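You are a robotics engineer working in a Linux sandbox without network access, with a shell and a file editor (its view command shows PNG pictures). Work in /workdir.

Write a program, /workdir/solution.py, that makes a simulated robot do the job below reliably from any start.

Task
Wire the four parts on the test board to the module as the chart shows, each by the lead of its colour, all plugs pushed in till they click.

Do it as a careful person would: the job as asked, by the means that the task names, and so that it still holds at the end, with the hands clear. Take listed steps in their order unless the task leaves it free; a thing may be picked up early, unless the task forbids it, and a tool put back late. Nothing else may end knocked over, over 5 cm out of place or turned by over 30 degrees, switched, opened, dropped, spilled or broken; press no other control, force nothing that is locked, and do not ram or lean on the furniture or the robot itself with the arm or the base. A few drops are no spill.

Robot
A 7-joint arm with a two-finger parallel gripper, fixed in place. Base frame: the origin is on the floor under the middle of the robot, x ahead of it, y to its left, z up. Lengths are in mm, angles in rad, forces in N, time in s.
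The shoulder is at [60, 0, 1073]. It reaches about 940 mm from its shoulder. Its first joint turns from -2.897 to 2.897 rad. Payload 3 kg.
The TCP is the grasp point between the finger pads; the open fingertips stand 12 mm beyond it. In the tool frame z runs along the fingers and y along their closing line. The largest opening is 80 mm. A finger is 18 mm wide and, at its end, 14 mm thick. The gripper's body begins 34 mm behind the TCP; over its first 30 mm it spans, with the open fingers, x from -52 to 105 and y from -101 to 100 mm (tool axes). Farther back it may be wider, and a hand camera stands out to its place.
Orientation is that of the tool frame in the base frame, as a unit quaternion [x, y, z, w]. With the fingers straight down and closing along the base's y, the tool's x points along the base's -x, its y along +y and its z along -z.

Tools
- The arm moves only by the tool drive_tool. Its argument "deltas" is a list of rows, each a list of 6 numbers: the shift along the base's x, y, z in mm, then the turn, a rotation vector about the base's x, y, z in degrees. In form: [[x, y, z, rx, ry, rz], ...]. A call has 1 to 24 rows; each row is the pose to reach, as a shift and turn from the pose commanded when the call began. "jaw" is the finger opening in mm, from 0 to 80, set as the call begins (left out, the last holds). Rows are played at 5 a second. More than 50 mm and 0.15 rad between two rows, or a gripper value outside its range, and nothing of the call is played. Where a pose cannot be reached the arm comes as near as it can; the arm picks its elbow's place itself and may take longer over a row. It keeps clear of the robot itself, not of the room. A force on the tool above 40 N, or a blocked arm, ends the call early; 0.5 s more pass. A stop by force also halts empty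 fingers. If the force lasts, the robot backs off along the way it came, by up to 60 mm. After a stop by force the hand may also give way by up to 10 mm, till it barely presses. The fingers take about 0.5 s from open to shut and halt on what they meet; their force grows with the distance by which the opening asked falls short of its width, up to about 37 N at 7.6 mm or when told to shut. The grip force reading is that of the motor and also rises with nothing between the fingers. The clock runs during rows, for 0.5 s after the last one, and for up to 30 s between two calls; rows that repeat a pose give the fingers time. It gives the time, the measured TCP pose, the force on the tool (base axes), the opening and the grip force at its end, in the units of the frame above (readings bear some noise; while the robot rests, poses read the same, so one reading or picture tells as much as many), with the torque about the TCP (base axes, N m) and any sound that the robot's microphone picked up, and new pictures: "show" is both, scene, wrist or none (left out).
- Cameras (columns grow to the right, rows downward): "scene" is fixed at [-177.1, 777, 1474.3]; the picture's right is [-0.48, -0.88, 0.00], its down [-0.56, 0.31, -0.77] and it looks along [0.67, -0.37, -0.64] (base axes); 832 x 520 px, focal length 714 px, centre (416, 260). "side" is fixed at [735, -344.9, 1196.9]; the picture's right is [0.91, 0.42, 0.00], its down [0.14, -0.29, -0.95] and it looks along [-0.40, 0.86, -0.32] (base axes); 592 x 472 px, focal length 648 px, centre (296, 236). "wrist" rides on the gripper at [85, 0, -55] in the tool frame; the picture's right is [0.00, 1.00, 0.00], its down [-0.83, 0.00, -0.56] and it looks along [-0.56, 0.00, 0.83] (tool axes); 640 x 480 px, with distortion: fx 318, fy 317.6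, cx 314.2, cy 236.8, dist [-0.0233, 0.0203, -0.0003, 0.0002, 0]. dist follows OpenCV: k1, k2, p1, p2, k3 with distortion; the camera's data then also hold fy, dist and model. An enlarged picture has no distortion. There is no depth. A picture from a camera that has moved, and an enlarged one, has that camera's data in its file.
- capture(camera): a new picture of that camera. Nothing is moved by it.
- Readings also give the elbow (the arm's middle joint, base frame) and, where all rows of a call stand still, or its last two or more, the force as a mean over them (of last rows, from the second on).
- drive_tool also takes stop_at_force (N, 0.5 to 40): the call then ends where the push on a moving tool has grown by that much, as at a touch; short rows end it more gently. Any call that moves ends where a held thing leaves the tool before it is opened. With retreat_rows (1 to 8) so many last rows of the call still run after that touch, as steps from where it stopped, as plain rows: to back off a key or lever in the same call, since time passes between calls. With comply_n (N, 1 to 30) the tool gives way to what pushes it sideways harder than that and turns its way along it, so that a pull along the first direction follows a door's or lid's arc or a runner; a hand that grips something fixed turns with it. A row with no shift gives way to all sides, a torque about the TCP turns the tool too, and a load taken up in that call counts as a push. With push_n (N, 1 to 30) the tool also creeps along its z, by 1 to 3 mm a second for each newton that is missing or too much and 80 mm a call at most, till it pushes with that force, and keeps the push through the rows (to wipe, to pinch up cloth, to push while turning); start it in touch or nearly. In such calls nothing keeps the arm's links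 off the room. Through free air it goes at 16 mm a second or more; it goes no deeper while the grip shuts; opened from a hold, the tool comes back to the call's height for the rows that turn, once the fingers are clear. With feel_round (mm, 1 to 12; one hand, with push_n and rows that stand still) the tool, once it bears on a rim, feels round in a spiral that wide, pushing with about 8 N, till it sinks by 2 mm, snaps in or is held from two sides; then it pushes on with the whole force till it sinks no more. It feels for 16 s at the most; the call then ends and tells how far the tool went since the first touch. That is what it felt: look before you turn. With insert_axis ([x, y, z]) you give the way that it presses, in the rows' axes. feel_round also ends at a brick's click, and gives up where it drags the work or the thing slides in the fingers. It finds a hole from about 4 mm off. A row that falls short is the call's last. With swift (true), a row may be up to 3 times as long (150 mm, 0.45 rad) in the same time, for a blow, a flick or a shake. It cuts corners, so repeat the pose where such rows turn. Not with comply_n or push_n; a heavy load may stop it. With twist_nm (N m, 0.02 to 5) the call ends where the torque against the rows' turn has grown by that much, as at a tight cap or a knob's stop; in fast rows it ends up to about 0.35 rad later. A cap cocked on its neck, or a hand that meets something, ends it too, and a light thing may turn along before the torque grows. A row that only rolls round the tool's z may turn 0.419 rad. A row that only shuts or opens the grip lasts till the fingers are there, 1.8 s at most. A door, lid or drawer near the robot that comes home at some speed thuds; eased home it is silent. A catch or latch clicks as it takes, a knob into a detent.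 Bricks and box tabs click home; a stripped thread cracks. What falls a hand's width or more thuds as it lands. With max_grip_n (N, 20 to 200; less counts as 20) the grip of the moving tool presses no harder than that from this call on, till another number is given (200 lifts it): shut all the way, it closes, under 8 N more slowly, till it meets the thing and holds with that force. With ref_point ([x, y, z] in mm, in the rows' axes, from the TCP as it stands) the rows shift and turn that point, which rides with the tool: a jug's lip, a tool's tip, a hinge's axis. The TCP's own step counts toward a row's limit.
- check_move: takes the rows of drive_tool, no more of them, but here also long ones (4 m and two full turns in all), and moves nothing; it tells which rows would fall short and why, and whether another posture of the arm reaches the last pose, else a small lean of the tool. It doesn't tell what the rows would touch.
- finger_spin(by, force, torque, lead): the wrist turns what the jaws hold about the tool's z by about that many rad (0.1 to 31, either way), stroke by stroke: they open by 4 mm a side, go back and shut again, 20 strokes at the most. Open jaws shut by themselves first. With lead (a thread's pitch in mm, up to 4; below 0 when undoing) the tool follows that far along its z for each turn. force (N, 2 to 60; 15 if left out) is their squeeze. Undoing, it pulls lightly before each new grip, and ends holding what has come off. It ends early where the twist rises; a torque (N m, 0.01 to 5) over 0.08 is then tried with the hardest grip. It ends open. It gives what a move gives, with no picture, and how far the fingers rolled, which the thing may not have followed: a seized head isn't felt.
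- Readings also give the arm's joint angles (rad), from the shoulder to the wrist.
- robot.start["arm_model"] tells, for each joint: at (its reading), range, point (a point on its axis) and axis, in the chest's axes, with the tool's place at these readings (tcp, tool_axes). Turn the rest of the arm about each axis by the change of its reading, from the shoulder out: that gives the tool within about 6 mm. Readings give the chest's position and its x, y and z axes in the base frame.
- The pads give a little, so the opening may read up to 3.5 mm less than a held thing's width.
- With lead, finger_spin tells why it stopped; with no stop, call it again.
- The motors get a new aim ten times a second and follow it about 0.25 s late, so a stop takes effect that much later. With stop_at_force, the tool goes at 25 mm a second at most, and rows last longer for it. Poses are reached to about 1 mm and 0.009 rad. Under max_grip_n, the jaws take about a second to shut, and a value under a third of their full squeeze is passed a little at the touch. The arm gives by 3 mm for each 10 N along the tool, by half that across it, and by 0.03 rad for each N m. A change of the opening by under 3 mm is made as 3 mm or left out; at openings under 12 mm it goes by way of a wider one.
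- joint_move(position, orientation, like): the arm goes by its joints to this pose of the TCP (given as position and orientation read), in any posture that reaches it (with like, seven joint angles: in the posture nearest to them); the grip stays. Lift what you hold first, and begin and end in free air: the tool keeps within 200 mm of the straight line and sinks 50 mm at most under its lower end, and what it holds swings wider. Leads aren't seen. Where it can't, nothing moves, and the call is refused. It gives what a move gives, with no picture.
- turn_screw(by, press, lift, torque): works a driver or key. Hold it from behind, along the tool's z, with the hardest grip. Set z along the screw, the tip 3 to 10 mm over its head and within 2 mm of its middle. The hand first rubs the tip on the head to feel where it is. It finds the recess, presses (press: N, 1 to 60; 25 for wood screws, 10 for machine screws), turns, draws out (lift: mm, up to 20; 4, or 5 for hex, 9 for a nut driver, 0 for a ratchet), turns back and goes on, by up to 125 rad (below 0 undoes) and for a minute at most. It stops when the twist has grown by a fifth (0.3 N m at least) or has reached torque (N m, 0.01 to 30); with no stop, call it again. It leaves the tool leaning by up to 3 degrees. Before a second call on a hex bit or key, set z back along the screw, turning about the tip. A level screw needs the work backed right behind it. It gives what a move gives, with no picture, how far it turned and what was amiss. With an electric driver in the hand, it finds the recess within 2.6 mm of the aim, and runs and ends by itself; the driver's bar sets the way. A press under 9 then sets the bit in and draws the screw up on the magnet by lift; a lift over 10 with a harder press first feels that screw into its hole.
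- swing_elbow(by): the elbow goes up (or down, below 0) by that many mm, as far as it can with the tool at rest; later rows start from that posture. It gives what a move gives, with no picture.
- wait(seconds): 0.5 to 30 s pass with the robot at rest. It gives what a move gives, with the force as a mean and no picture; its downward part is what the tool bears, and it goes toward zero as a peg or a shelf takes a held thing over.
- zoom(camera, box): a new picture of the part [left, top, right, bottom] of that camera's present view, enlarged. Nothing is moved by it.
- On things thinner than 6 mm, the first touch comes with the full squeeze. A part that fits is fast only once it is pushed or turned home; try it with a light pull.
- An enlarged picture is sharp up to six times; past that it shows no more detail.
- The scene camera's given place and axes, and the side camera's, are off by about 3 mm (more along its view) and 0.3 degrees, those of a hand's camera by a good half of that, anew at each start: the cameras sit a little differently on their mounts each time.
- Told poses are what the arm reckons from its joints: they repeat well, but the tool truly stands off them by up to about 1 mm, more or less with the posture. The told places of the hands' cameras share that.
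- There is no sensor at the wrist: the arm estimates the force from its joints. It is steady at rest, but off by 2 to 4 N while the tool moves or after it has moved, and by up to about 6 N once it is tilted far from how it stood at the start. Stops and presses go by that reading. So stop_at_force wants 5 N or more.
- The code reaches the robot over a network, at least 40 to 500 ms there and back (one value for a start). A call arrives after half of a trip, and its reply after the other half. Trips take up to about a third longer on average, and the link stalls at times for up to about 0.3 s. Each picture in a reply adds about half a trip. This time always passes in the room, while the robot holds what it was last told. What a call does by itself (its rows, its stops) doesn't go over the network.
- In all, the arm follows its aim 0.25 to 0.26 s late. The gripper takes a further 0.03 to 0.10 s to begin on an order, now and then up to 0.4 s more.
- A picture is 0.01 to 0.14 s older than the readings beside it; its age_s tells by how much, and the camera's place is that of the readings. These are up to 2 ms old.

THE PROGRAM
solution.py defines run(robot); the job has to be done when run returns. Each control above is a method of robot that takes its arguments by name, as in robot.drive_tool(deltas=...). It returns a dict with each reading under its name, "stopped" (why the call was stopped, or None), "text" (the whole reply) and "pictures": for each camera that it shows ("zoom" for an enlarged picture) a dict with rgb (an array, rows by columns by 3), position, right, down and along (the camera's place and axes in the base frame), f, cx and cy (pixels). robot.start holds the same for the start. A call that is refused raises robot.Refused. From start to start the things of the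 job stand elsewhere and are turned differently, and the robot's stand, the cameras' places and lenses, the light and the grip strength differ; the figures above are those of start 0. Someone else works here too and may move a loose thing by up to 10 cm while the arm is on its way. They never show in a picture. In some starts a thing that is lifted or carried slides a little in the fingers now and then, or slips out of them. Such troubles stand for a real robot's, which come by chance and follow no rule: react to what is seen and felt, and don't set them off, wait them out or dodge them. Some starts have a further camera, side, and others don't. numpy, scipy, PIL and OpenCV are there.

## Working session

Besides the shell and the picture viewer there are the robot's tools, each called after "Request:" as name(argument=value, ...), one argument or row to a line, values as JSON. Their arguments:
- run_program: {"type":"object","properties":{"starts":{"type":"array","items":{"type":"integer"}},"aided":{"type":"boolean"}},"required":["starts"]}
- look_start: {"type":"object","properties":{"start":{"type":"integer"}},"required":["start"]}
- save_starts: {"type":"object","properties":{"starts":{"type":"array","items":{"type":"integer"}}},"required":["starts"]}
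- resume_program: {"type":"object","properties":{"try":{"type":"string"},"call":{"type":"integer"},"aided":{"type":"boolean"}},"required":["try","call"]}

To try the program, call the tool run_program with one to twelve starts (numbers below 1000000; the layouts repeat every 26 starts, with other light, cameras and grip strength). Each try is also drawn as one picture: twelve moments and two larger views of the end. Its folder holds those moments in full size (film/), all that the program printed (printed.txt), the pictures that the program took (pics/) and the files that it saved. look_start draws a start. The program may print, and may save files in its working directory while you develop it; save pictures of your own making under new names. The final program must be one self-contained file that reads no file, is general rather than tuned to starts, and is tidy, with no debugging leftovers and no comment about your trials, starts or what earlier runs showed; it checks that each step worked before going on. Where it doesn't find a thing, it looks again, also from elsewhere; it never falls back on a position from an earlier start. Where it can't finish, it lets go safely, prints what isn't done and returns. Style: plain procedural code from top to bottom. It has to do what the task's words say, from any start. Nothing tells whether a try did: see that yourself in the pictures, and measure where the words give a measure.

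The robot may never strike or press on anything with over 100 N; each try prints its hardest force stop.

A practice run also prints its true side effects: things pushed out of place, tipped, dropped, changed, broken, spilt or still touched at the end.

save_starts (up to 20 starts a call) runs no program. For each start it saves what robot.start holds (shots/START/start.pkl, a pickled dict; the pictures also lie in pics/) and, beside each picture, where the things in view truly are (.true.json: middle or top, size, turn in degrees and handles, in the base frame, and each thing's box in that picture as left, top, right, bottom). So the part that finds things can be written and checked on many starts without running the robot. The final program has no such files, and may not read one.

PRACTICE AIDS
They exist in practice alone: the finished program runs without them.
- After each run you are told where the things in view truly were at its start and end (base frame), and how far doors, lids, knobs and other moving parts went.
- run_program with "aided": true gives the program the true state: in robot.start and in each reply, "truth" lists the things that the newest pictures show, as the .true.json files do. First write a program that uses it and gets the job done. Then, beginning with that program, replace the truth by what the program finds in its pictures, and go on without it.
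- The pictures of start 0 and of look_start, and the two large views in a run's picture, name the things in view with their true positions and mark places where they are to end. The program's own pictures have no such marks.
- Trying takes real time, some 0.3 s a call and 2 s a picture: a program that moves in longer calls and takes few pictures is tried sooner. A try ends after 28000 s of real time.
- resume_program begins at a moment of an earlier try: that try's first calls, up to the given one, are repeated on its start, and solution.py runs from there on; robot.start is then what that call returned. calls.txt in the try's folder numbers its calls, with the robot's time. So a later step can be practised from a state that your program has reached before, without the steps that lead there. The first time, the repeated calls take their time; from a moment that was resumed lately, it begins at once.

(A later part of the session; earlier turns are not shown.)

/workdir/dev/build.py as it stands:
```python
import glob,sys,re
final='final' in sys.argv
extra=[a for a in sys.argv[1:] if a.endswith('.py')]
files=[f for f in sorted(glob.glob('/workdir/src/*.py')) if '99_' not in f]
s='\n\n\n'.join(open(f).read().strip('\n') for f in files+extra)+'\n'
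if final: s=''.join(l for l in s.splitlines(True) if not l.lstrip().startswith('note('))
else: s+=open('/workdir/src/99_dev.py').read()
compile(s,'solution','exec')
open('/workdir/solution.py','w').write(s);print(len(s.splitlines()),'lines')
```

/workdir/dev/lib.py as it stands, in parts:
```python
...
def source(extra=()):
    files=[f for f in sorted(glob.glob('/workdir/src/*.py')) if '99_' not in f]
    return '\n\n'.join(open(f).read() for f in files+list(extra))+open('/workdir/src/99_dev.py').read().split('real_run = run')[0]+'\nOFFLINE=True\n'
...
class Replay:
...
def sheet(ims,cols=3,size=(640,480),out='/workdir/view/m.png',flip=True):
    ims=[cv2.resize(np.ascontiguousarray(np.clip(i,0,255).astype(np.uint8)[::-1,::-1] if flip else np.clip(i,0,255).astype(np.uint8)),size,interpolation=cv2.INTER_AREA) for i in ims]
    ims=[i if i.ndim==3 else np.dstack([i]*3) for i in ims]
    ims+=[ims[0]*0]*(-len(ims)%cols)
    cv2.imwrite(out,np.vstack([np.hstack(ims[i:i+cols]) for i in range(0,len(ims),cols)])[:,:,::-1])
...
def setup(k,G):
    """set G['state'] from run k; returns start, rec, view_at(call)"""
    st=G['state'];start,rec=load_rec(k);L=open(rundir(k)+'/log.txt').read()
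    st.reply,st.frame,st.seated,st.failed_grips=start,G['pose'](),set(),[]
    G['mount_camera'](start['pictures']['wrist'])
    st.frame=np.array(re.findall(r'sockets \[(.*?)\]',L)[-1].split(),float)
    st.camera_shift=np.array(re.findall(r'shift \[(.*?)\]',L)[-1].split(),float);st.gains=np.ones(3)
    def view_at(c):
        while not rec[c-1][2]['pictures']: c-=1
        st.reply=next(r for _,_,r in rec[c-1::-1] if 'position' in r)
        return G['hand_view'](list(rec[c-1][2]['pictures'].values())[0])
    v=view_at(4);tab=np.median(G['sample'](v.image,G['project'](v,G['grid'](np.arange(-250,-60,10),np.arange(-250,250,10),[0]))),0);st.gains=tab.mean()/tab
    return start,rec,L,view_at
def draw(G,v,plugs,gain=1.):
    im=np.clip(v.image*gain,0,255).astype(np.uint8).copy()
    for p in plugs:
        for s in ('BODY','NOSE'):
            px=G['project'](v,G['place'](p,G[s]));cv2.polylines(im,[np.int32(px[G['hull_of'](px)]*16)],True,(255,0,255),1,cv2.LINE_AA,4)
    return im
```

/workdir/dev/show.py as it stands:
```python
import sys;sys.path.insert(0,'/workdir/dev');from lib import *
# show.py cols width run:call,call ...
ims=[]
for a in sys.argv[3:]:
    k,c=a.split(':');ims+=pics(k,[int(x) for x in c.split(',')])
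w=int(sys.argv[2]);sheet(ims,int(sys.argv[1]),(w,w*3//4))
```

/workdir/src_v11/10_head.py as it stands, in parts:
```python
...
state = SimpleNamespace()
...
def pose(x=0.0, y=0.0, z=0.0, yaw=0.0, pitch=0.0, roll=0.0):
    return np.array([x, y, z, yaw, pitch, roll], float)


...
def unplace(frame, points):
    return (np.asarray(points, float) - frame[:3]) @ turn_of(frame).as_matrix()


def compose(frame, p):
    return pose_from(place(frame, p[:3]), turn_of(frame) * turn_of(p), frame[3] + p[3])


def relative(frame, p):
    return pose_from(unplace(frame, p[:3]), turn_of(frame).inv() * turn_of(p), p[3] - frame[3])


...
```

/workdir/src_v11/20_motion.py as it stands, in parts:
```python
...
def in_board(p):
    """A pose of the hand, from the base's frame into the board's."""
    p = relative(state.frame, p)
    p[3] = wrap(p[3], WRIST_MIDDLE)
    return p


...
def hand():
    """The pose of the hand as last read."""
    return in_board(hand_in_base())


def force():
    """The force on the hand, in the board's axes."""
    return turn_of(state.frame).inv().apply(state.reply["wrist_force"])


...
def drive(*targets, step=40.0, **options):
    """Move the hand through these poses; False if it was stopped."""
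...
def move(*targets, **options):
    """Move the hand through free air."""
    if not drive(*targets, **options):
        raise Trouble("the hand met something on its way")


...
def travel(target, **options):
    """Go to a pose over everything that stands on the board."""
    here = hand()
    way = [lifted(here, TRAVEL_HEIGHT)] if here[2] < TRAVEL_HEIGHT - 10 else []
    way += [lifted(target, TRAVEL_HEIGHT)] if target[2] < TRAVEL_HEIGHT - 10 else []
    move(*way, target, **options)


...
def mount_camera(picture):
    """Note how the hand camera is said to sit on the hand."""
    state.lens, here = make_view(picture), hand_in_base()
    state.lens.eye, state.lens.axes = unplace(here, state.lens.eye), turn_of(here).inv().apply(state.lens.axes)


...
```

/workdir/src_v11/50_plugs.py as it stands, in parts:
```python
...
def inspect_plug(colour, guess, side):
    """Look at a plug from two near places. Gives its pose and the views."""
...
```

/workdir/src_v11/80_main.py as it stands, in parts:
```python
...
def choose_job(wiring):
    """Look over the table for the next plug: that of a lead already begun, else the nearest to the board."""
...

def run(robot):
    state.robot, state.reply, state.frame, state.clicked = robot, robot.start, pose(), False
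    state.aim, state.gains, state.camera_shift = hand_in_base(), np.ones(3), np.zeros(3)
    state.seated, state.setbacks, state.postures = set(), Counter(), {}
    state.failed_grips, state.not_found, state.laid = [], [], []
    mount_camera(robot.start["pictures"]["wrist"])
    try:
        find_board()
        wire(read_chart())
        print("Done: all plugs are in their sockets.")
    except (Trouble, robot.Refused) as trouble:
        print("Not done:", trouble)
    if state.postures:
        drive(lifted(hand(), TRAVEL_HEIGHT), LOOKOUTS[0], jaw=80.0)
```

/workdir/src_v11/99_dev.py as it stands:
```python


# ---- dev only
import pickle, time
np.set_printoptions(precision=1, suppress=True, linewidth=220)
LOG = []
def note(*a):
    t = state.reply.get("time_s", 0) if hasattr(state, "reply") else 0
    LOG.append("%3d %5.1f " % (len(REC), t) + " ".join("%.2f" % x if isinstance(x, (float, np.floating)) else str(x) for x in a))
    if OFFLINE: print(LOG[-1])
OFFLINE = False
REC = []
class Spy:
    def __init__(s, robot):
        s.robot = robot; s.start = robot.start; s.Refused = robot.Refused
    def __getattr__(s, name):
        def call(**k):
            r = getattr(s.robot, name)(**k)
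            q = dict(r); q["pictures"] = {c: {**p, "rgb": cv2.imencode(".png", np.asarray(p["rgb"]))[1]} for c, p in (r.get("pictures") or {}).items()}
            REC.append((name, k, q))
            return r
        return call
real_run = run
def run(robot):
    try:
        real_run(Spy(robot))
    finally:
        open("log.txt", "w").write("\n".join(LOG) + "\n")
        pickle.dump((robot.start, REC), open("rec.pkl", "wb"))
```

```bash
cd /workdir && cat > dev/lg.sh <<'E'
#!/bin/bash
# lg.sh run_start from to [regex to drop]
IFS=_ read a b <<< $1
awk -v c=$2 -v d=$3 '$1>=c && $1<=d' /workdir/runs/$(printf %03d $a)_start$b/log.txt | grep -vE "${4:-  fit|  held|check|plan|loose}" | sed -e 's/  */ /g' -e 's/ None//g' -e 's/\[ /[/g' | cut -c1-${W:-150}
E
chmod +x dev/lg.sh; dev/lg.sh 11_14 143 165; echo; dev/lg.sh 11_14 166 205 "  fit|  held|check|plan|loose|play"; echo;  dev/lg.sh 11_5 142 186 "  fit|  held|check|plan|loose|play"; echo; dev/lg.sh 11_2 140 145 "  fit|  held|loose"
```

```text
143 210.6 plug blue [-226.4 -70.1 6.9 106.4 -0.1 0.3] for -63.00
144 210.6 grip [-225.1 -74.3 14.7 106.4 -10.1 0.3] 22.00 [3. 0. -8.5 0. 10. 0. ]
145 212.3 play 3 {'jaw': 22.0} -> [-223.3 -78.4 42. 106.3 -10.3 0.4] F [0.4 -0.1 -0.2] gap 22.00 
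146 214.5 play 8 {'stop_at_force': 9} -> [-225. -74. 15. 106.3 -10.3 0.4] F [0.2 0.4 0.8] gap 22.00 
147 215.8 play 3 {'jaw': 0.0} -> [-225. -74. 15. 106.3 -10.3 0.4] F [-0.5 0.6 0.3] gap 15.20 
148 217.4 play 5 {} -> [-223.4 -78.7 74.9 106.2 -0.3 -0.2] F [1.1 2.3 -0.4] gap 14.80 
149 221.6 play 18 {} -> [-43.5 -62.9 49.8 0.2 -10.4 -0.1] F [-0.3 0. -0.3] gap 14.80 
150 221.6 aim [3.2 -0.1 -10.7 0.1 11.4 0.2] socket [0. 0. -0.2]
151 222.8 play 2 {} -> [-30.9 -63.4 51.1 -0.2 -11.5 -0. ] F [0.1 0.6 -0.2] gap 14.80 
152 224.7 play 7 {} -> [-25.6 -62.9 50.4 -0.3 -11.1 0. ] F [-8.7 1.8 -0.6] gap 14.80 
152 224.7 pushed: short 7.41 push 8.77 off [-0. -1.4 -0.2 0.4 0.2] clicked False
153 226.1 play 4 {} -> [-23.7 -62.7 48.7 -0.3 -10.7 -0.2] F [-12.9 1.2 -1.4] gap 14.80 
153 226.1 pushed: short 5.50 push 13.01 off [0.2 -3.1 -0.2 0.7 0. ] clicked False
154 227.5 play 4 {} -> [-23.4 -62.7 48.9 -0.3 -10.4 -0.2] F [-25. 0.1 1.9] gap 14.80 
154 227.5 pushed: short 5.21 push 25.03 off [0.2 -2.9 -0.2 1.1 0. ] clicked False
155 228.6 play 3 {} -> [-22.9 -62.9 48.9 -0.2 -10.1 -0.1] F [-30.1 1.3 3. ] gap 14.80 
155 228.6 pushed: short 4.72 push 30.19 off [-0. -2.9 -0.1 1.3 0.1] clicked False
156 229.6 play 2 {} -> [-22.9 -62.8 49. -0. -10.1 0. ] F [1.1 2.3 -1.3] gap 14.80 
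157 231.0 play 4 {} -> [-34.9 -62.2 49.1 -0. -10.1 -0.1] F [1.3 0.8 -0.8] gap 14.80 
158 231.9 play 2 {} -> [-44.6 -63.4 52.1 -0.1 -11.3 -0.1] F [0.3 0.4 0.1] gap 14.80 
159 231.9 aim [3.3 -0.1 -11.1 0.2 12.4 -0.2] socket
160 233.0 play 2 {} -> [-31. -62.9 52.3 -0.1 -12.2 0.1] F [-0.8 0. 0.8] gap 14.80 
161 235.0 play 7 {} -> [-25.3 -63.1 50.5 -0.2 -12.2 0.3] F [-8. 0.4 -1. ] gap 14.80 
161 235.0 pushed: short 6.69 push 7.14 off [-0.1 -1.6 -0. 0.2 0.1] clicked False
162 236.4 play 4 {} -> [-23.6 -63.1 48.6 -0.1 -11.8 0.3] F [-9.3 0.6 -2.7] gap 14.80 
162 236.4 pushed: short 5.00 push 8.41 off [-0.1 -3.5 0.1 0.5 0.1] clicked False
163 237.7 play 4 {} -> [-23.4 -63. 48.7 -0.1 -11.7 0.3] F [-23.1 1.1 2. ] gap 14.80 
163 237.7 pushed: short 4.78 push 22.20 off [-0.1 -3.4 0.1 0.7 0. ] clicked False
164 238.9 play 3 {} -> [-22.9 -63.1 48.8 -0.1 -11.5 0.4] F [-28.6 1.1 2.5] gap 14.80 
164 238.9 pushed: short 4.29 push 27.79 off [-0.1 -3.3 0.1 0.9 0.1] clicked False
165 239.9 play 2 {} -> [-22.6 -63.1 48.8 -0.1 -11.4 0.5] F [-29.5 0.8 4. ] gap 14.80 
165 239.9 pushed: short 4.01 push 28.64 off [-0.1 -3.3 0.1 1. 0.3] clicked False

169 243.2 aim [2.9 -0.1 -11.2 -0. 12.3 -0.7] socket
171 246.3 pushed: short 7.20 push 6.51 off [0.1 -0.9 0.1 0.2 -0. ] clicked False
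172 247.6 pushed: short 7.13 push 16.48 off [0. -1.9 0.1 0.5 -0. ] clicked False
173 249.0 pushed: short 4.72 push 22.49 off [-0.1 -3.7 0.3 1. -0.1] clicked False
174 250.2 pushed: short 4.37 push 26.66 off [-0.1 -3.6 0.2 1.1 -0. ] clicked False
175 251.1 pushed: short 3.95 push 29.27 off [-0.2 -3.5 0.2 1.2 0. ] clicked False
179 254.4 aim [2.3 -0.1 -11.2 0. 12. -1. ] socket
181 257.6 pushed: short 5.82 push 2.19 off [-0.3 -2.1 -0.1 0.3 0.1] clicked False
182 258.9 pushed: short 5.25 push 15.98 off [-0.3 -1.9 -0.1 0.6 0.1] clicked False
183 260.3 pushed: short 4.40 push 25.74 off [-0. -1.5 -0.3 1. 0. ] clicked False
184 261.2 pushed: short 4.05 push 29.06 off [0.1 -1.5 -0.3 1.1 0.1] clicked False
188 264.5 aim [1.7 -0.1 -11.7 -0. 10.6 -0.8] socket
190 267.7 pushed: short 6.54 push 6.51 off [-0.4 -2. 0.1 0.5 -0.1] clicked False
191 269.0 pushed: short 5.20 push 15.42 off [-0.6 -1.8 0.1 0.7 -0.1] clicked False
192 270.4 pushed: short 4.00 push 22.70 off [-0.7 -1.6 0.1 1.1 -0.1] clicked False
193 271.5 pushed: short 3.15 push 29.49 off [-0.6 -1.6 -0. 1.2 -0.2] clicked False
197 274.9 aim [1.6 -0.1 -12.1 -0. 9.3 -0.6] socket [0. 0.2 -0.1]
199 278.0 pushed: short 6.53 push 5.66 off [0.3 -1.6 0.1 0.4 0. ] clicked False
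200 279.3 pushed: short 4.76 push 13.08 off [0.8 -1.3 0.1 0.6 -0. ] clicked False
201 280.7 pushed: short 3.70 push 22.20 off [0.6 -1.2 -0.1 0.9 -0.1] clicked False
202 281.9 pushed: short 2.99 push 28.57 off [0.6 -1.1 -0.1 1. -0.1] clicked False
205 285.1 lay down at [-230.1 -64.3 23. 112.5 0. 0. ]

142 242.4 plug yellow [-198.1 58.7 6.4 -84. -0.2 0.1] for 63.00
143 242.4 grip [-198.6 63.2 15.1 -84. -10.2 0.1] 22.00 [3. 0. -9.3 0. 10. 0. ]
149 254.6 aim [2.9 0. -10.1 -0.1 10.3 0.2] socket [0. 0.2 0.8]
151 258.4 pushed: short 7.92 push 7.92 off [0.1 -1.7 0.1 0.1 -0.3] clicked False
152 260.0 pushed: short 6.01 push 13.65 off [0.3 -3. -0. 0.7 -0.1] clicked False
153 261.6 pushed: short 5.09 push 25.60 off [0.1 -2.7 0.1 1.1 -0.2] clicked False
154 262.8 pushed: short 4.74 push 27.58 off [-0. -2.7 0.2 0.9 -0. ] clicked False
155 264.0 pushed: short 4.38 push 30.97 off [0.1 -2.7 0.1 1. -0.1] clicked False
159 267.9 aim [2.7 -0. -10.3 -0. 10.2 0.2] socket
161 271.8 pushed: short 6.56 push 4.74 off [0.1 -2.2 0.2 0.2 -0.2] clicked False
162 273.5 pushed: short 5.64 push 19.23 off [0.1 -1.9 0.3 0.5 -0.2] clicked False
163 275.2 pushed: short 4.86 push 24.82 off [0.1 -2. 0.3 0.6 -0.1] clicked False
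164 276.5 pushed: short 4.44 push 29.06 off [0.1 -1.9 0.3 0.8 -0.2] clicked False
168 280.5 aim [2.3 0. -10.8 -0. 9.4 0.2] socket
170 284.3 pushed: short 8.09 push 9.19 off [0.6 -0.9 -0. 0.2 -0. ] clicked False
171 285.9 pushed: short 5.33 push 14.35 off [0.1 -2.1 0.2 0.3 -0.1] clicked False
172 287.5 pushed: short 4.13 push 23.41 off [0.1 -1.9 0.1 0.7 -0.1] clicked False
173 288.9 pushed: short 3.57 push 28.28 off [0.1 -1.8 0.1 0.9 -0.1] clicked False
177 292.9 aim [1.8 0. -12. -0.1 2.2 0.3] socket [0. 0.1 0.4]
179 296.8 pushed: short 6.36 push 7.35 off [0.3 0.3 -0.2 0.2 -0. ] clicked False
180 298.4 pushed: short 4.59 push 13.29 off [0.2 0.4 -0.2 0.3 -0.1] clicked False
181 300.0 pushed: short -0.08 push 11.81 off [0.2 0.3 -0.1 0.3 -0. ] clicked True

140 215.9 plug yellow [-187. 176. 7. -122.7 0. -0.1] for 63.00
141 215.9 check {'stopped':, 'every row is in reach': ''}
141 215.9 plan 39.99 (-3, 0, -10, 0, 0) 8.00 823
141 215.9 grip [-184.6 179.6 14.8 -122.7 -10. -0.1] 22.00 [3. 0. -8.5 0. 10. 0. ]
142 220.5 play 3 {'jaw': 22.0} -> [-181.5 184. 42. -122.6 -9.8 -0.3] F [0.7 -1.7 0.1] gap 21.80 
143 222.5 play 8 {'stop_at_force': 9} -> [-183.1 181.1 25.9 -122.6 -9.8 -0.3] F [-0.8 -2.6 -1. ] gap 21.80 stopped in row 7: the force on the tool cha
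144 223.5 play 2 {} -> [-181.7 185.6 54.3 -122.8 -10.2 0.3] F [-0.1 -2.5 -2.5] gap 21.80 
144 223.5 TROUBLE the fingers did not get down to the plug
145 225.0 play 4 {} -> [-181.8 184.7 104.9 -122.8 -10.2 0.3] F [0.1 -1.5 -1.2] gap 21.80 
```

```bash
cd /workdir && cat > dev/inhand.py <<'E'
import sys;sys.path.insert(0,'/workdir/dev');from lib import *
exec(source(),globals())
ims=[]
for a in sys.argv[2:]:
    k,cs=a.split(':');start,rec,L,view_at=setup(k,globals())
    for c in map(int,cs.split(',')):
        v=view_at(c);m=re.search(r'^ *%d +\S+ aim \[(.*?)\]'%c,L,re.M)
        pl=[compose(in_board(v.hand),np.array(m.group(1).split(),float))] if m else []
        ims.append(draw(globals(),v,pl,1.6))
sheet(ims,int(sys.argv[1]))
E
python3 dev/inhand.py 3 11_14:150,159,222 11_5:149,177 10_21:127; grep -h pushed runs/011_start{1,4,6}/log.txt | grep -v "True" | awk '{print $7,$9,$10,$11,$12,$13}' | head -24 | tr '\n' ';'; grep -h " aim " runs/011_start{1,4,6}/log.txt | cut -c15-60
```

```text
6.50 [ 0.3 -0.3 0.1 0.2;13.72 [ 0.3 -0.1 0. 0.5;4.74 [ 0.1 -0.2 0.1 0.2;12.94 [ 0.3 -0.4 0. 0.3;4.03 [-0.4 -0.3 -0.2 0.4 0.1];11.17 [-0. -0.1 -0.1 0.5 0.1];6.93 [-0.2 -0.2 0. 0.3 0.;12.16 [ 0.1 -0.3 0. 0.5;7.85 [ 0.2 -0.7 -0.2 0.3;13.08 [ 0.2 -0.4 -0.2 0.6;5.16 [-0.2 -0.9 -0.3 0.1 0.1];9.69 [-0.1 -0.7 -0.3 0.3 0.2];5.87 [ 0. -0.2 -0.2 0.2;11.95 [-0.1 -0.4 -0.1 0.3 0.2];6.08 [-0.3 -0.4 0. 0.1 0.;11.67 [ 0.4 -0.5 0. 0.3;8.63 [ 0.1 0.2 -0.1 0.2;14.42 [ 0.3 0.3 -0.1 0.5;8.77 [ 0.4 0. -0. 0.1;14.35 [ 0.2 0.2 0. 0.3;4.53 [-0.1 -0.6 -0.1 -0.1 0.;11.81 [-0.1 -0.3 -0.1 0.2 0.1];6.58 [ 0.1 -0.2 0.1 0.1;11.60 [-0.1 -0.1 0.1 0.3 0.1];[  6.1  -0.1 -10.5  -0.2  10.5  -0.1] socket [
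[ 3.1  0.  -9.7 -0.1 10.2 -1.1] socket [ 0.  -
[ 3.2  0.1 -9.6  0.2  1.6 -0.5] socket [ 0.  -
[  2.9  -0.1 -15.4   0.4  10.5  -2.7] socket [
[ 2.3  0.  -8.4  0.   7.3  0.4] socket [0.  0.
[  3.6   0.  -10.6   0.    2.1  -0.3] socket [
[ 2.4  0.  -9.2  0.1 10.8 -0.7] socket [ 0.  -
[  2.7   0.  -10.2  -0.    7.9  -0.2] socket [
[  2.5  -0.3 -13.6  -0.4   0.6  -3.9] socket [
[11.6 -0.3 -9.6 -0.6  8.7 -2.4] socket [ 0.  -
[  1.2   0.2 -14.9  -0.1  10.3   6. ] socket [
[ 0.4 -0.2 -7.5  0.4  9.4 -0.4] socket [ 0.   
[  2.8  -0.2 -12.    0.5  10.   -3.2] socket [
[ 3.1 -0.1 -8.1  0.   9.1  0. ] socket [ 0.  -
[ 3.  -0.1 -9.1  0.3 10.2 -1.2] socket [0.  0.
[ 3.9 -0.1 -9.3  0.3  9.4 -0.4] socket [ 0.   
[ -0.   -0.  -12.2  -0.2   7.8  -1.4] socket [
[  2.1   0.2 -12.6  -0.4   9.    3.3] socket [
[  3.4  -0.  -15.9   0.    7.   -0.4] socket [
[ 3.4 -0.  -8.7  0.1 10.4 -0.6] socket [ 0.  -
[ 2.8  0.  -8.9  0.1 10.3 -0.8] socket [ 0.  -
[ 2.8 -0.1 -9.6  0.2 10.3 -1.6] socket [ 0.   
[ 2.1  0.  -9.4 -0.1 10.4 -0.4] socket [ 0.  -
[ 2.3  0.  -9.3 -0.1 10.2 -0.8] socket [ 0.  -
```

View /workdir/view/m.png

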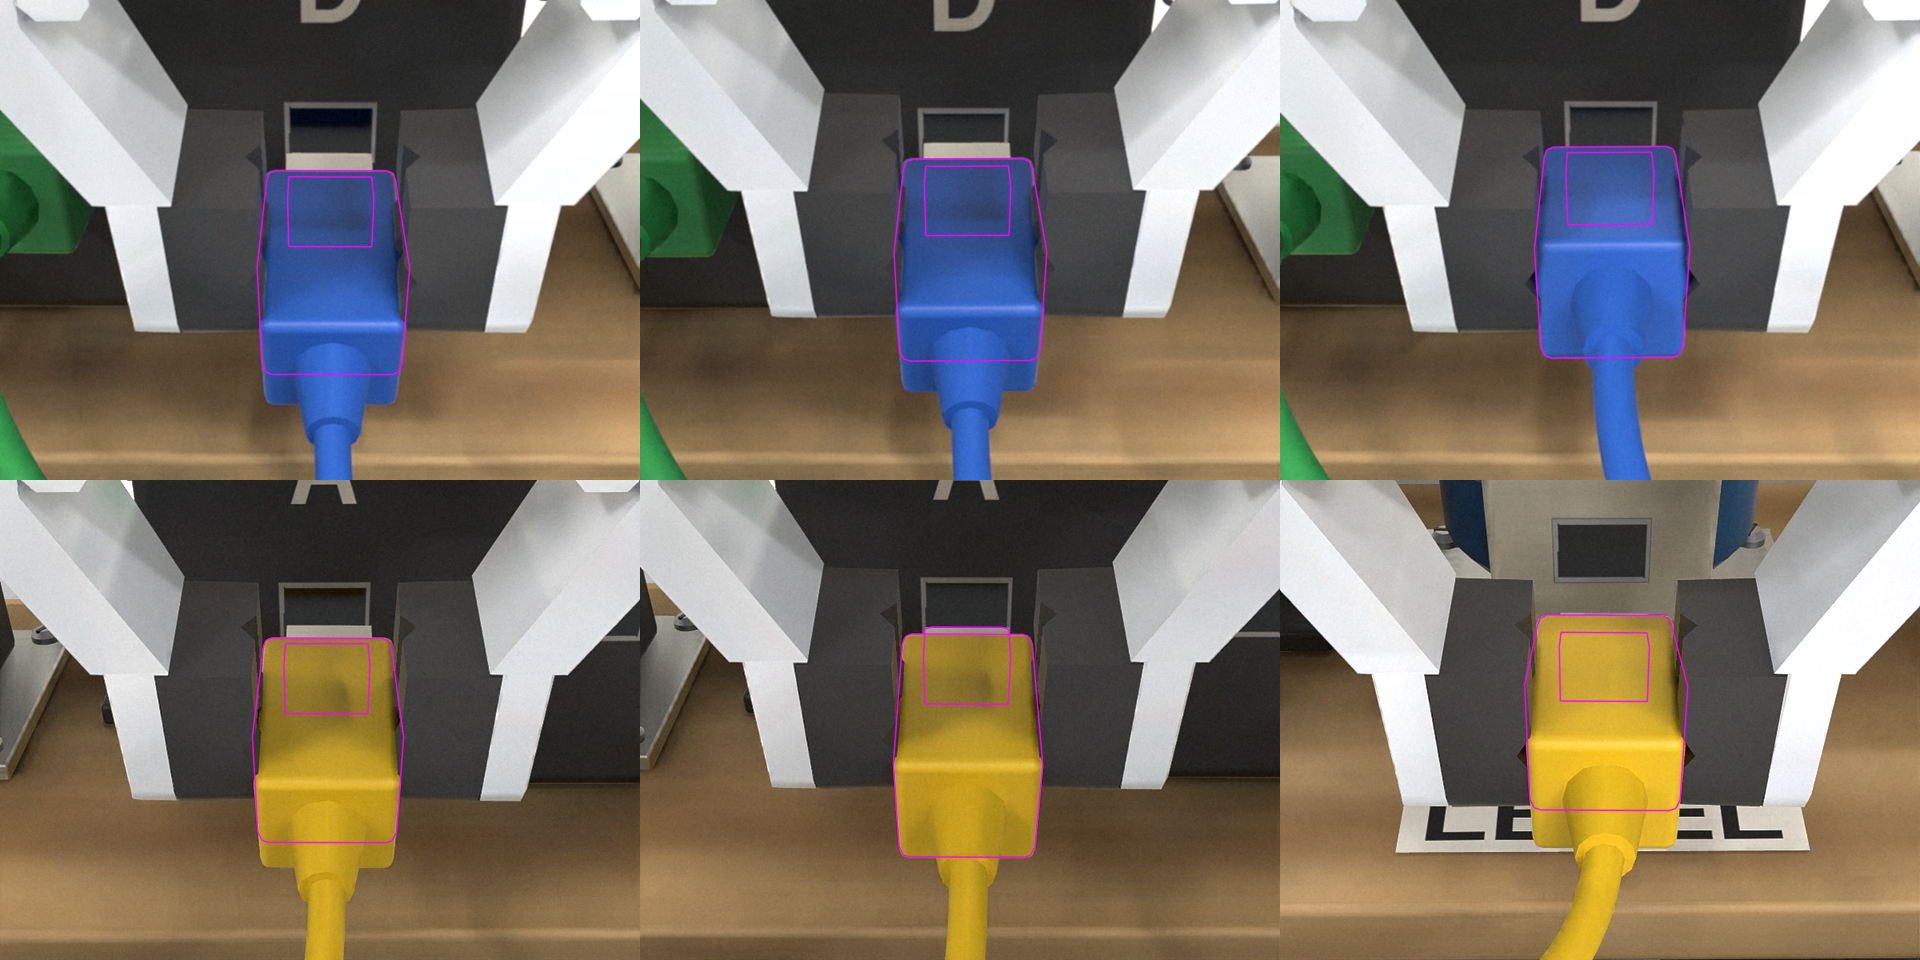

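```bash
cd /workdir && dev/lg.sh 11_11 20 26; dev/lg.sh 11_11 72 86 | grep -vE "jaw': [2-9]"; dev/lg.sh 11_13 20 31;  dev/lg.sh 11_8 120 126; python3 dev/show.py 4 480 11_11:28,79,83,91 11_13:28,35 11_2:136,140,269 11_8:250,254,311
```

```text
 20 29.4 plug green [-87.5 -58.9 7. 118.5 0.3 0. ] for -255.00
 21 29.4 grip [-88.8 -63. 19.4 118.5 0.3 -14. ] 24.10 [3. 0. -12.8 0. 0. 0. ]
 22 31.5 play 3 {'jaw': 24.1} -> [-94.6 -65.8 46.4 118.3 0.1 -14.1] F [1. 0.4 -0.5] gap 24.00 
 23 33.8 play 8 {'stop_at_force': 9} -> [-89.1 -63. 19.1 118.3 0.2 -14. ] F [0.1 -0.4 -1.2] gap 24.00 
 24 35.2 play 3 {'jaw': 0.0} -> [-89.1 -63. 19.9 118.7 0.2 -14. ] F [1.1 0.1 1.3] gap 15.90 
 25 36.6 play 5 {} -> [-95.2 -66.7 74.6 118.5 0. 0. ] F [1. -0. -0.2] gap 0.00 stopped in row 5: the held thing left the tool; the commanded pose is 
 25 36.6 TROUBLE the plug was lost or held back on the way
 26 37.8 play 3 {} -> [-95.2 -66.6 104.9 118.6 -0. -0.2] F [0.2 -0.6 -0.2] gap 0.00 
 72 109.3 plug green [-94.4 -60.6 6.9 121.4 0.5 -0.6] for -255.00
 75 109.3 grip [-95.8 -61.9 20.9 -58.7 -10.5 7.6] 23.05 [-3. -0. -13.9 -180. -10. 0. ]
 78 119.5 play 9 {'stop_at_force': 9} -> [-96.1 -62.6 20.4 -58.7 -10.5 7.8] F [0.5 -0.1 0.3] gap 22.50 
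 79 121.0 play 3 {'jaw': 0.0} -> [-96.1 -62.5 20.8 -58.7 -10.7 7.8] F [1.2 0.1 1.3] gap 15.30 
 80 122.6 play 5 {} -> [-102.3 -58.8 74.6 -58.5 0.2 -0.1] F [0.5 0.8 -1.1] gap 15.30 
 81 127.5 play 21 {} -> [-69.1 -187.7 75.1 97.7 -6.6 -0.2] F [-0.1 1.3 0.1] gap 15.00 
 82 130.8 play 13 {} -> [-40. -255.5 55.8 179.9 -10. 0.1] F [0.6 -0.5 0.8] gap 15.00 
 83 130.8 TROUBLE the plug is not seen in the fingers
 83 130.8 lay down at [-221.7 -211.9 21. 170. 0. 0. ]
 84 134.6 play 12 {} -> [-222. -211.6 31.2 170.5 -0.1 -0.1] F [1. -0.1 -0.8] gap 15.00 
 85 136.2 play 5 {'stop_at_force': 7} -> [-220.9 -212.4 24.1 170. -0.1 -0.1] F [0.3 -0. 1.5] gap 15.00 stopped in row 5: the force on the tool changed
 20 33.7 plug red [-77.9 79.6 7. -100.3 0.2 0.7] for 255.00
 22 33.7 grip [-80.3 83.1 21.1 -100.3 0.2 11.7] 23.65 [3. 0. -14.4 0. 0. 0. ]
 23 37.0 play 3 {'jaw': 23.65} -> [-85.7 84. 48.1 -100.2 0.4 11.6] F [1. 1.3 3.2] gap 24.00 
 24 39.4 play 8 {'stop_at_force': 9} -> [-80.6 83. 21.4 -100.2 0.4 11.6] F [0.1 -0.8 0.4] gap 24.00 
 25 41.1 play 3 {'jaw': 0.0} -> [-80.5 83. 21.9 -100.2 0.4 11.6] F [1.3 -0.1 1.4] gap 15.90 
 26 43.0 play 5 {} -> [-85.9 84.6 75.4 -100.5 -0.1 0.1] F [1.3 -0.2 0.8] gap 15.70 
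 27 47.0 play 16 {} -> [-42.3 254.3 55.6 -0. 0.1 0.1] F [0.8 -1.2 1.5] gap 15.70 
 28 47.0 TROUBLE the plug is not seen in the fingers
 28 47.0 lay down at [-176.8 94. 21. -97.5 0. 0. ]
 29 52.4 play 17 {} -> [-176.7 93.8 31.3 -97.2 -0.1 -0.1] F [1.6 0.6 0.9] gap 15.70 
 30 54.2 play 5 {'stop_at_force': 7} -> [-176.9 94. 23.4 -97.2 -0.1 -0.1] F [-0.1 -1.8 2.3] gap 15.70 stopped in row 5: the force on the tool changed 
 31 55.9 play 3 {'jaw': 25.0} -> [-176.9 94. 23.4 -97.2 -0.1 -0.1] F [-0. -1.7 1.6] gap 25.70 
120 214.6 plug red [-150. 113.6 6.6 -69.5 0.5 0.8] for 21.00
121 214.6 grip [-151.6 117.7 15.3 -69.6 -9.5 0.8] 22.00 [3. 0. -9.3 0. 10. 0. ]
122 217.3 play 3 {'jaw': 22.0} -> [-153.7 121.8 42.8 -69.4 -9.5 0.5] F [0.9 2.5 1.3] gap 21.60 
123 219.7 play 8 {'stop_at_force': 9} -> [-151.9 117.9 15.4 -69.4 -9.5 0.5] F [1.1 0.6 1.6] gap 21.60 
124 221.4 play 3 {'jaw': 0.0} -> [-151.9 117.7 15.3 -69.4 -9.5 0.5] F [0.5 0.6 1.5] gap 15.20 
125 223.2 play 5 {} -> [-153.2 122.5 75.5 -69.6 -0.1 0. ] F [1.8 1.3 -0.5] gap 0.00 stopped in row 5: the held thing left the tool; the commanded pose
125 223.2 TROUBLE the plug was lost or held back on the way
126 224.6 play 3 {} -> [-153.3 122.5 105.3 -69.6 -0.2 0. ] F [0.9 0.4 0.1] gap 0.00 
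```

View /workdir/view/m.png

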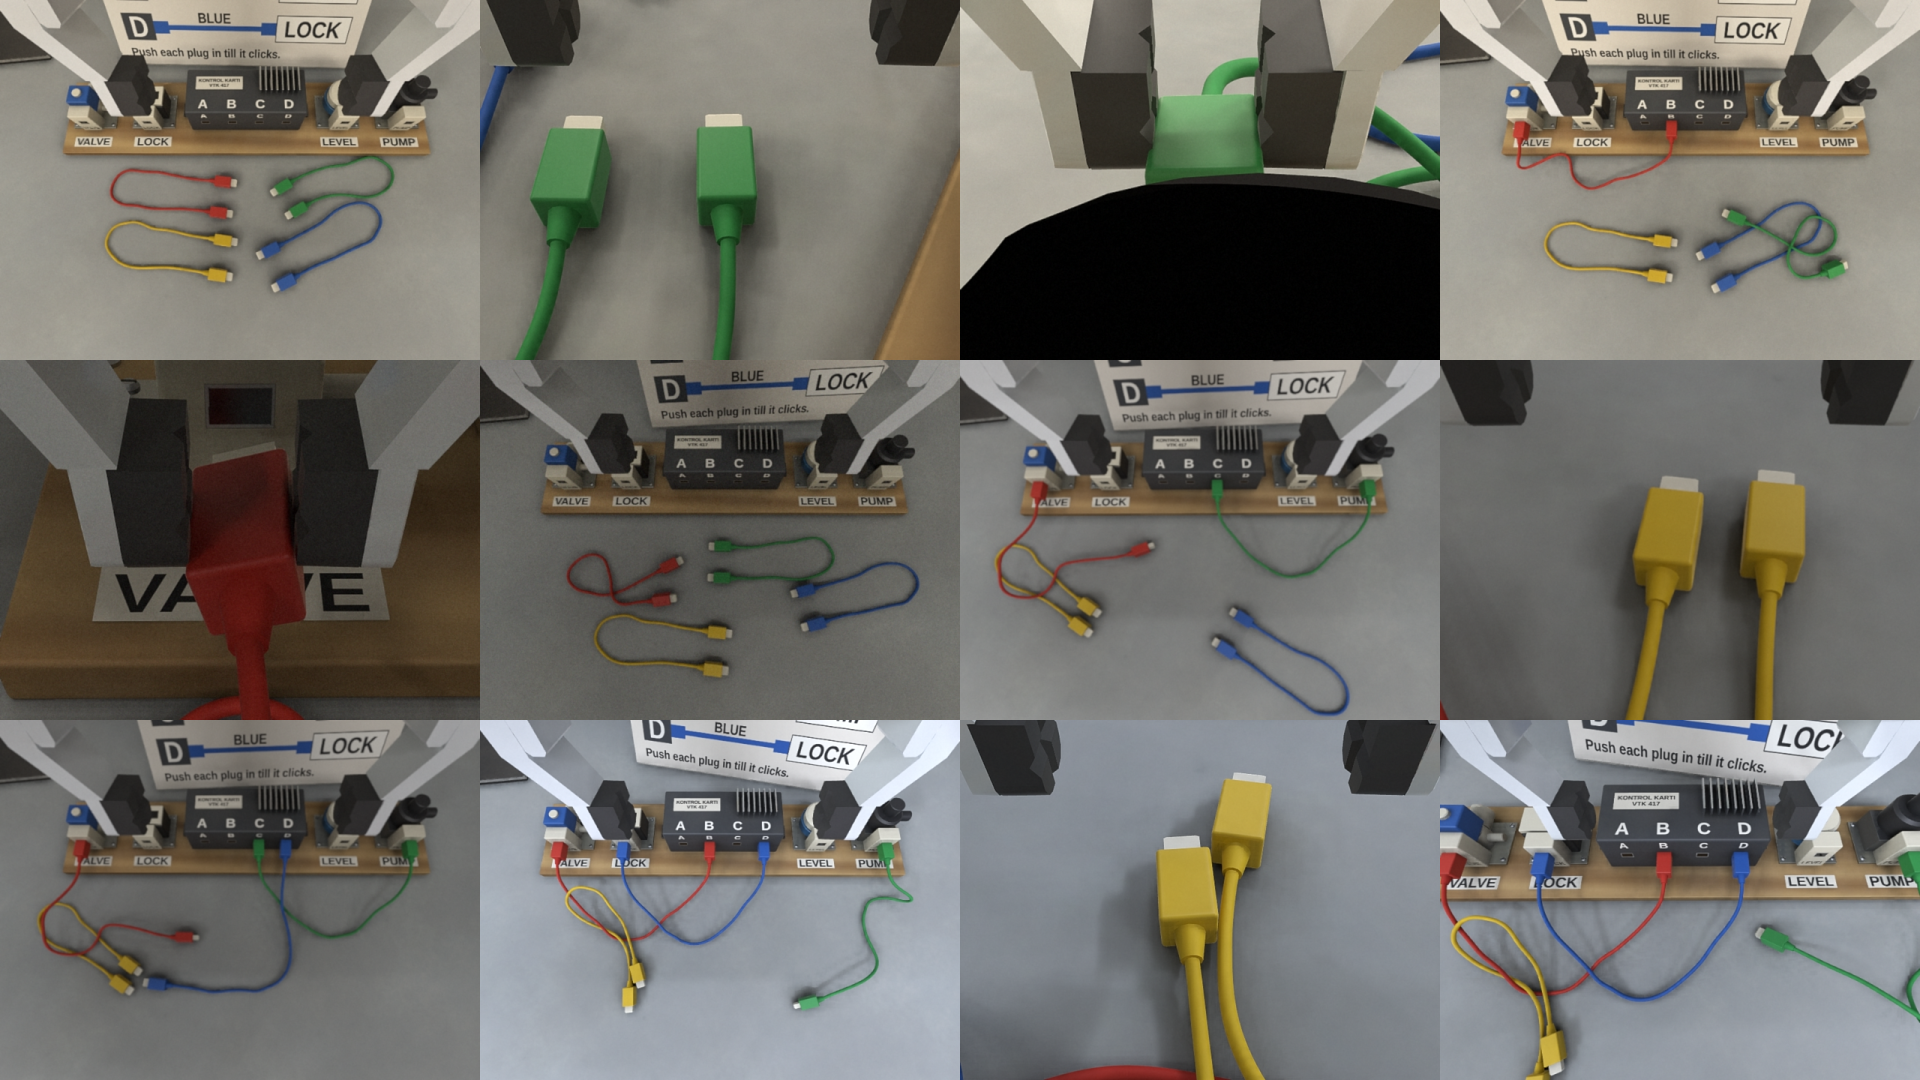

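```bash
cd /workdir && cat > dev/mkres.py <<'E'
# mkres.py 11_9:36:255,21 ...  -> dev/res.py with resume(robot) that restores state for resumed practice runs
import sys;sys.path.insert(0,'/workdir/dev');from lib import *
exec(source(),globals())
T={}
for a in sys.argv[1:]:
    k,c,seated=(a.split(':')+[''])[:3];start,rec,L,view_at=setup(k,globals())
    r=rec[int(c)-1][2];assert 'position' in r,(a,rec[int(c)-1][0])
    T[round(r['time_s'],1)]=dict(frame=state.frame.tolist(),shift=state.camera_shift.tolist(),gains=state.gains.tolist(),seated=[float(y) for y in seated.split(',') if y],
      lens={n:np.asarray(getattr(state.lens,n)).tolist() for n in('axes','eye','focal','centre','dist')})
open('/workdir/dev/res.py','w').write('RES=%r\n'%T+'''
WIRING={"yellow":(63.,-155.),"red":(21.,255.),"green":(-21.,-255.),"blue":(-63.,155.)}
def resume(robot):
    R=RES[min(RES,key=lambda t:abs(t-robot.start["time_s"]))]
    init_state(robot)
    state.frame,state.camera_shift,state.gains,state.seated=np.array(R["frame"]),np.array(R["shift"]),np.array(R["gains"]),set(R["seated"])
    state.lens=SimpleNamespace(image=np.zeros((480,640,3)),**{k:np.array(v) for k,v in R["lens"].items()})
    note("sockets",state.frame);note("camera shift",state.camera_shift)
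''')
E
python3 - <<'E'
s=open('/workdir/src/80_main.py').read()
a=s.index('def run(robot):');b=s.index('    mount_camera(robot.start')
s=s[:a]+'def init_state(robot):'+s[a+len('def run(robot):'):b]+'\n\ndef run(robot):\n    init_state(robot)\n'+s[b:]
open('/workdir/src/80_main.py','w').write(s)
s=open('/workdir/dev/lib.py').read()
s=s.replace("    G['mount_camera'](start['pictures']['wrist'])\n","""    if 'wrist' in (start.get('pictures') or {}): G['mount_camera'](start['pictures']['wrist'])
    else:
        R={};exec(open('/workdir/dev/res.py').read(),R);r=R['RES'][min(R['RES'],key=lambda t:abs(t-start['time_s']))]
        st.lens=G['SimpleNamespace'](image=np.zeros((480,640,3)),**{k:np.array(v) for k,v in r['lens'].items()})
""")
open('/workdir/dev/lib.py','w').write(s)
E
for a in 9:35 5:76 2:75 8:35; do sed -n "$((${a#*:}-1)),$((${a#*:}+1))p" runs/011_start${a%:*}/calls.txt | cut -c1-80; done
python3 dev/mkres.py 11_9:35:-255 11_5:76:-255,-21,255 11_2:75:-255,-21,255 11_8:35:-255
cat > dev/e10.py <<'E'
def see(colour, guess):
    plug, views = inspect_plug(colour, guess, 1)
    note("EV plug", plug)
    return plug

def touch(p, opening):
    move(p + pose(z=25), jaw=float(opening))
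    move(p + pose(z=3))
    for k in range(12):
        drive(p - pose(z=0.7 * k - 1.4))
        note("EV touch", p[2] - 0.7 * k + 1.4, hand(), force())
        if force()[2] > 7: break
    move(p + pose(z=25))

def tip(plug, side):
    base = pose(*plug[:2], 0, plug[3])
    def at(u, z): return compose(base, pose(0, side * (u - 20), z + TIPLEN))
    R = 15.3
    arc = [at(7 + R * np.sin(a), R * np.cos(a)) for a in np.radians(np.arange(-14, 57, 10))]
    travel(arc[0] + pose(z=25), jaw=40.0)
    drive(arc[0], step=3)
    for p in arc[1:]:
        drive(p)
    move(arc[-1] + pose(z=40))

def run(robot):
    global TIPLEN
    resume(robot)
    job = choose_job(WIRING)
    touch(pose(-300, 0, 12), 0)
    touch(pose(-300, 0, 12 * np.cos(0.26) + 26 * np.sin(0.26), 0, 0, 15), 24)
    TIPLEN = 10.0
    plug = see(job.colour, job.plug)
    tip(plug, np.sign(unplace(plug * [1, 1, 1, 1, 0, 0], job.mate[:3])[1]))
    plug = see(job.colour, plug)
    for change in (pose(y=40), pose(x=-30), pose(x=30), pose(yaw=30)):
        top = pose(*plug[:2], 14 - 1.3 + TIPLEN, plug[3])
        travel(top + pose(z=25), jaw=0.0)
        drive(top, step=3)
        drive(compose(top, change), step=5)
        move(hand() + pose(z=40))
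        new = see(job.colour, compose(plug, change / 2))
        note("EV moved", change, relative(plug, new))
        plug = new
E
python3 dev/build.py dev/res.py dev/e10.py
```

```text
34 48.8 s drive_tool
35 51.6 s drive_tool
36 51.6 s capture
75 124.7 s drive_tool
76 127.8 s drive_tool
77 128.1 s capture
74 106.5 s drive_tool
75 109.4 s drive_tool
76 109.5 s capture
34 60.0 s drive_tool
35 63.0 s drive_tool
36 63.4 s capture
1275 lines
```

Request:
resume_program(
  try="011_start9",
  call=35,
)

```text
start 9: the program crashed; ended at 127 s after 62 calls; force stops 3, the hardest at 40 N; side effects: none; picture: runs/012_start9/film.png
truly, at the start (base frame, mm): red lead middle [252.0, 575.0, 743.0]; red plug middle [355.0, 539.0, 747.0], turned -122.0 degrees; red plug middle [328.0, 497.0, 747.0], turned -122.0 degrees; blue lead middle [507.0, 301.0, 743.0]; blue plug middle [405.0, 337.0, 747.0], turned 83.0 degrees; blue plug middle [399.0, 288.0, 747.0], turned 83.0 degrees; yellow lead middle [247.0, 461.0, 743.0]; yellow plug middle [351.0, 427.0, 747.0], turned -121.0 degrees; yellow plug middle [325.0, 384.0, 747.0], turned -121.0 degrees; green lead middle [483.0, 416.0, 743.0]; green plug middle [420.0, 505.0, 747.0], turned 49.0 degrees; green plug middle [387.0, 467.0, 747.0], turned 49.0 degrees
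truly, at the end (base frame, mm): red lead middle [252.0, 575.0, 743.0]; red plug middle [355.0, 539.0, 747.0], turned -122.0 degrees; red plug middle [328.0, 497.0, 747.0], turned -122.0 degrees; blue lead middle [507.0, 301.0, 743.0]; blue plug middle [405.0, 337.0, 747.0], turned 83.0 degrees; blue plug middle [399.0, 288.0, 747.0], turned 83.0 degrees; yellow lead middle [248.0, 461.0, 743.0]; yellow plug middle [353.0, 428.0, 747.0], turned -121.0 degrees; yellow plug middle [325.0, 384.0, 747.0], turned -121.0 degrees; green lead middle [532.0, 369.0, 754.0]; green plug middle [652.0, 362.0, 782.0], turned -44.0 degrees; green plug middle [378.0, 453.0, 750.0], turned 129.0 degrees; wiring chart middle [708.0, 715.0, 873.0], turned -42.0 degrees
Traceback (most recent call last):
  File "solution.py", line 1272, in run
    real_run(Spy(robot))
    ~~~~~~~~^^^^^^^^^^^^
  File "solution.py", line 1244, in run
    new = see(job.colour, compose(plug, change / 2))
  File "solution.py", line 1204, in see
    plug, views = inspect_plug(colour, guess, 1)
                  ~~~~~~~~~~~~^^^^^^^^^^^^^^^^^^
  File "solution.py", line 820, in inspect_plug
    raise Trouble(f"the {colour} plug is not where it was seen")
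<run_path>.Trouble: the green plug is not where it was seen
```

```bash
cd /workdir && dev/lg.sh 12_9 0 100 "  fit|  held|check|plan|loose|zzz" | awk '!(/play/ && $1>3 && $1<28)' ; grep -E "zoom|capture" runs/012_start9/calls.txt | tr '\n' ' '
```

```text
 0 51.6 sockets [480.2 550.6 740.1 45. 0. 0. ]
 0 51.6 camera shift [1.4 0.7 -0.7]
 1 52.5 play 2 {'jaw': 80.0} -> [-119.8 -0.1 299.9 -0.1 20. 0.1] F [0.5 -2.2 0.4] gap 80.10 
 3 55.9 play 9 {'jaw': 0.0} -> [-301. 0.1 36.9 0.2 0.4 0.2] F [0.2 -1.2 0.2] gap 0.00 
 5 57.8 EV touch 13.40 [-299.9 0.4 13.1 0.1 -0.1 -0.1] [-0.4 -1.5 0.4]
 6 58.8 EV touch 12.70 [-299.9 0.4 12.3 0.1 -0.1 -0.1] [-1.1 -1.1 1.2]
 7 59.8 EV touch 12.00 [-299.9 0.4 12.3 0.1 -0.1 -0.1] [-0.8 -1.1 1.1]
 8 60.8 EV touch 11.30 [-299.9 0.4 12.2 0.1 0. 0. ] [-1.6 -1.7 4.1]
 9 61.8 EV touch 10.60 [-299.9 0.4 12.2 0. -0.3 0. ] [-0.4 -1.1 6.5]
 10 62.8 EV touch 9.90 [-299.9 0.4 12.2 0. -0.3 0. ] [-0.3 -1.1 6.6]
 11 63.8 EV touch 9.20 [-299.9 0.4 12.2 0. -0.1 -0. ] [-1.1 -1.2 9.1]
 15 68.1 EV touch 19.68 [-299.7 0.1 19.7 0.1 0. 15.2] [-0.8 -1.5 0.7]
 16 69.1 EV touch 18.98 [-300.1 -0. 18.9 0.1 0. 15.2] [-1.7 -1.6 0.7]
 17 70.0 EV touch 18.28 [-300. -0.1 18.6 0.1 -0. 15.1] [-1.3 -1.6 3.6]
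 18 71.0 EV touch 17.58 [-300. -0.1 18.6 0.1 -0. 15.1] [-1.1 -1.6 3.4]
 19 72.0 EV touch 16.88 [-300.1 -0.1 18.5 -0. 0. 14.9] [-2.1 -0.8 7.1]
 24 78.3 EV plug [-141.2 0.8 8. 89.6 0.4 89.8]
 28 84.9 play 2 {} -> [-151.9 0.8 27.5 89.4 -0. -0.4] F [1.1 0.4 5.2] gap 40.30 
 29 85.9 play 2 {} -> [-149.1 0.6 26.8 89.4 -0. -0.4] F [1.1 -1.2 3.6] gap 40.30 
 30 86.9 play 2 {} -> [-147.4 0.6 26. 89.4 0.1 -0. ] F [-1.3 -3. 6.5] gap 40.90 
 31 87.8 play 2 {} -> [-146.7 0.6 25.7 89.5 0.1 0.5] F [-5.7 -1.8 10.1] gap 41.40 
 32 88.8 play 2 {} -> [-146.2 0.9 25.3 89.4 0.2 1.1] F [-11.3 -2.8 17.1] gap 42.00 
 33 89.8 play 2 {} -> [-145.5 1. 25.2 89.5 0.2 1.7] F [-15.5 -2.6 20.4] gap 42.60 
 34 91.0 play 3 {} -> [-142.6 0.6 57.1 89.5 0. 0.1] F [-1.2 0.9 -1.4] gap 40.00 
 35 92.6 play 5 {'jaw': 60.0} -> [-196.2 56.2 107.9 89.5 0. 0.1] F [0.9 -2.5 0.3] gap 59.90 
 37 94.3 play 5 {'jaw': 60.0} -> [-141.4 -2.3 67.8 89.5 0. 0.1] F [0.3 -0.7 0.9] gap 59.90 
 38 94.3 EV plug [-141.9 0.6 8.1 89.8 0.9 89.9]
 39 96.3 play 5 {'jaw': 0.0} -> [-142.1 0.3 47.8 90. -0. -0.1] F [-2.1 -1.3 0.5] gap 0.00 
 40 98.9 play 10 {} -> [-141.9 0.5 28. 90. -0. -0.1] F [-5.3 -4.7 13.7] gap 0.00 
 41 101.1 play 10 {} -> [-171. 0.6 26.3 90. -0. -0.1] F [-0.2 -1.3 1. ] gap 0.00 stopped in row 8: the force on the tool passed its limit at 40 N (the
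 42 102.3 play 3 {} -> [-170.7 0.1 65.7 89.8 0.1 -0.1] F [0.4 -1.8 -1. ] gap 0.00 
 43 103.7 play 4 {'jaw': 60.0} -> [-196.6 56.1 128. 89.8 -0. -0.1] F [-0. -2. -0.9] gap 59.90 
 45 105.4 play 5 {'jaw': 60.0} -> [-141.7 -2.7 88.3 89.8 -0. -0.1] F [-1.1 0.2 0.1] gap 59.90 
 46 105.4 EV plug [-153.6 -0.8 9.4 88.8 0.9 9.7]
 46 105.4 EV moved [0. 40. 0. 0. 0. 0.] [-1.5 1.3 -11.6 -0. -1. -80.2]
 47 107.3 play 5 {'jaw': 0.0} -> [-153.9 -0.6 47.2 88.8 -0.1 -0.2] F [0.1 -1.1 -0.4] gap 0.00 
 48 109.8 play 10 {} -> [-154.4 0.1 25.9 88.8 -0. -0.1] F [1.4 0.1 1.3] gap 0.00 stopped in row 10: the force on the tool passed its limit at 40 N (th
 49 112.0 play 8 {} -> [-153.4 -31.5 22.6 88.8 -0.1 -0.2] F [1.6 -1. 1.5] gap 0.00 
 50 113.0 play 2 {} -> [-153.1 -31.9 62.8 88.8 -0.1 -0.3] F [-0.1 -0.4 -1.9] gap 0.00 
 51 114.8 play 6 {'jaw': 60.0} -> [-208. 39.7 110.1 88.8 0.2 0.2] F [0.7 -1.3 0.5] gap 59.90 
 53 116.5 play 5 {'jaw': 60.0} -> [-153.1 -19.3 69.5 88.8 0. 0.1] F [-0.7 -1.1 -0.3] gap 59.90 
 54 116.5 EV plug [-155.5 -0. 7.5 90.6 2.5 -0.9]
 54 116.5 EV moved [-30. 0. 0. 0. 0. 0.] [0.8 1.6 -2.2 1.5 1.8 -10.6]
 55 118.4 play 5 {'jaw': 0.0} -> [-155.7 0.1 48. 90.4 0.3 0. ] F [-0.8 -1.8 -1.2] gap 0.00 
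 56 121.0 play 10 {} -> [-155.3 -0.6 26. 90.4 0.1 -0. ] F [-2.8 -1.8 9.4] gap 0.00 
 57 122.3 play 8 {} -> [-154.9 6.2 26. 90.3 0.4 -0. ] F [-0.4 -1.6 1.6] gap 0.00 stopped in row 4: the force on the tool passed its limit at 40 N (the
 58 123.5 play 3 {} -> [-155.1 6.4 66. 90.3 0.4 -0. ] F [0.2 -0.8 0.7] gap 0.00 
 59 125.0 play 5 {'jaw': 60.0} -> [-211.1 70.1 106.7 90.8 -0. -0.1] F [0.5 -1.8 -0.4] gap 59.90 
 61 126.8 play 5 {'jaw': 60.0} -> [-155.4 11.7 66.6 90.8 -0.1 0. ] F [0.2 -0.4 -0.5] gap 59.90 
2 4.8 s capture 4 7.1 s capture 6 9.3 s zoom 8 11.6 s zoom 10 14.9 s zoom 12 17.7 s capture 14 20.1 s capture 16 22.4 s capture 18 26.6 s zoom 20 28.2 s zoom 27 39.0 s zoom 37 52.6 s capture 57 76.9 s zoom 59 78.4 s zoom 71 92.6 s zoom 73 94.4 s zoom 79 103.8 s zoom 81 105.5 s zoom 87 114.8 s zoom 89 116.6 s zoom 95 125.1 s zoom 97 126.9 s zoom 
```

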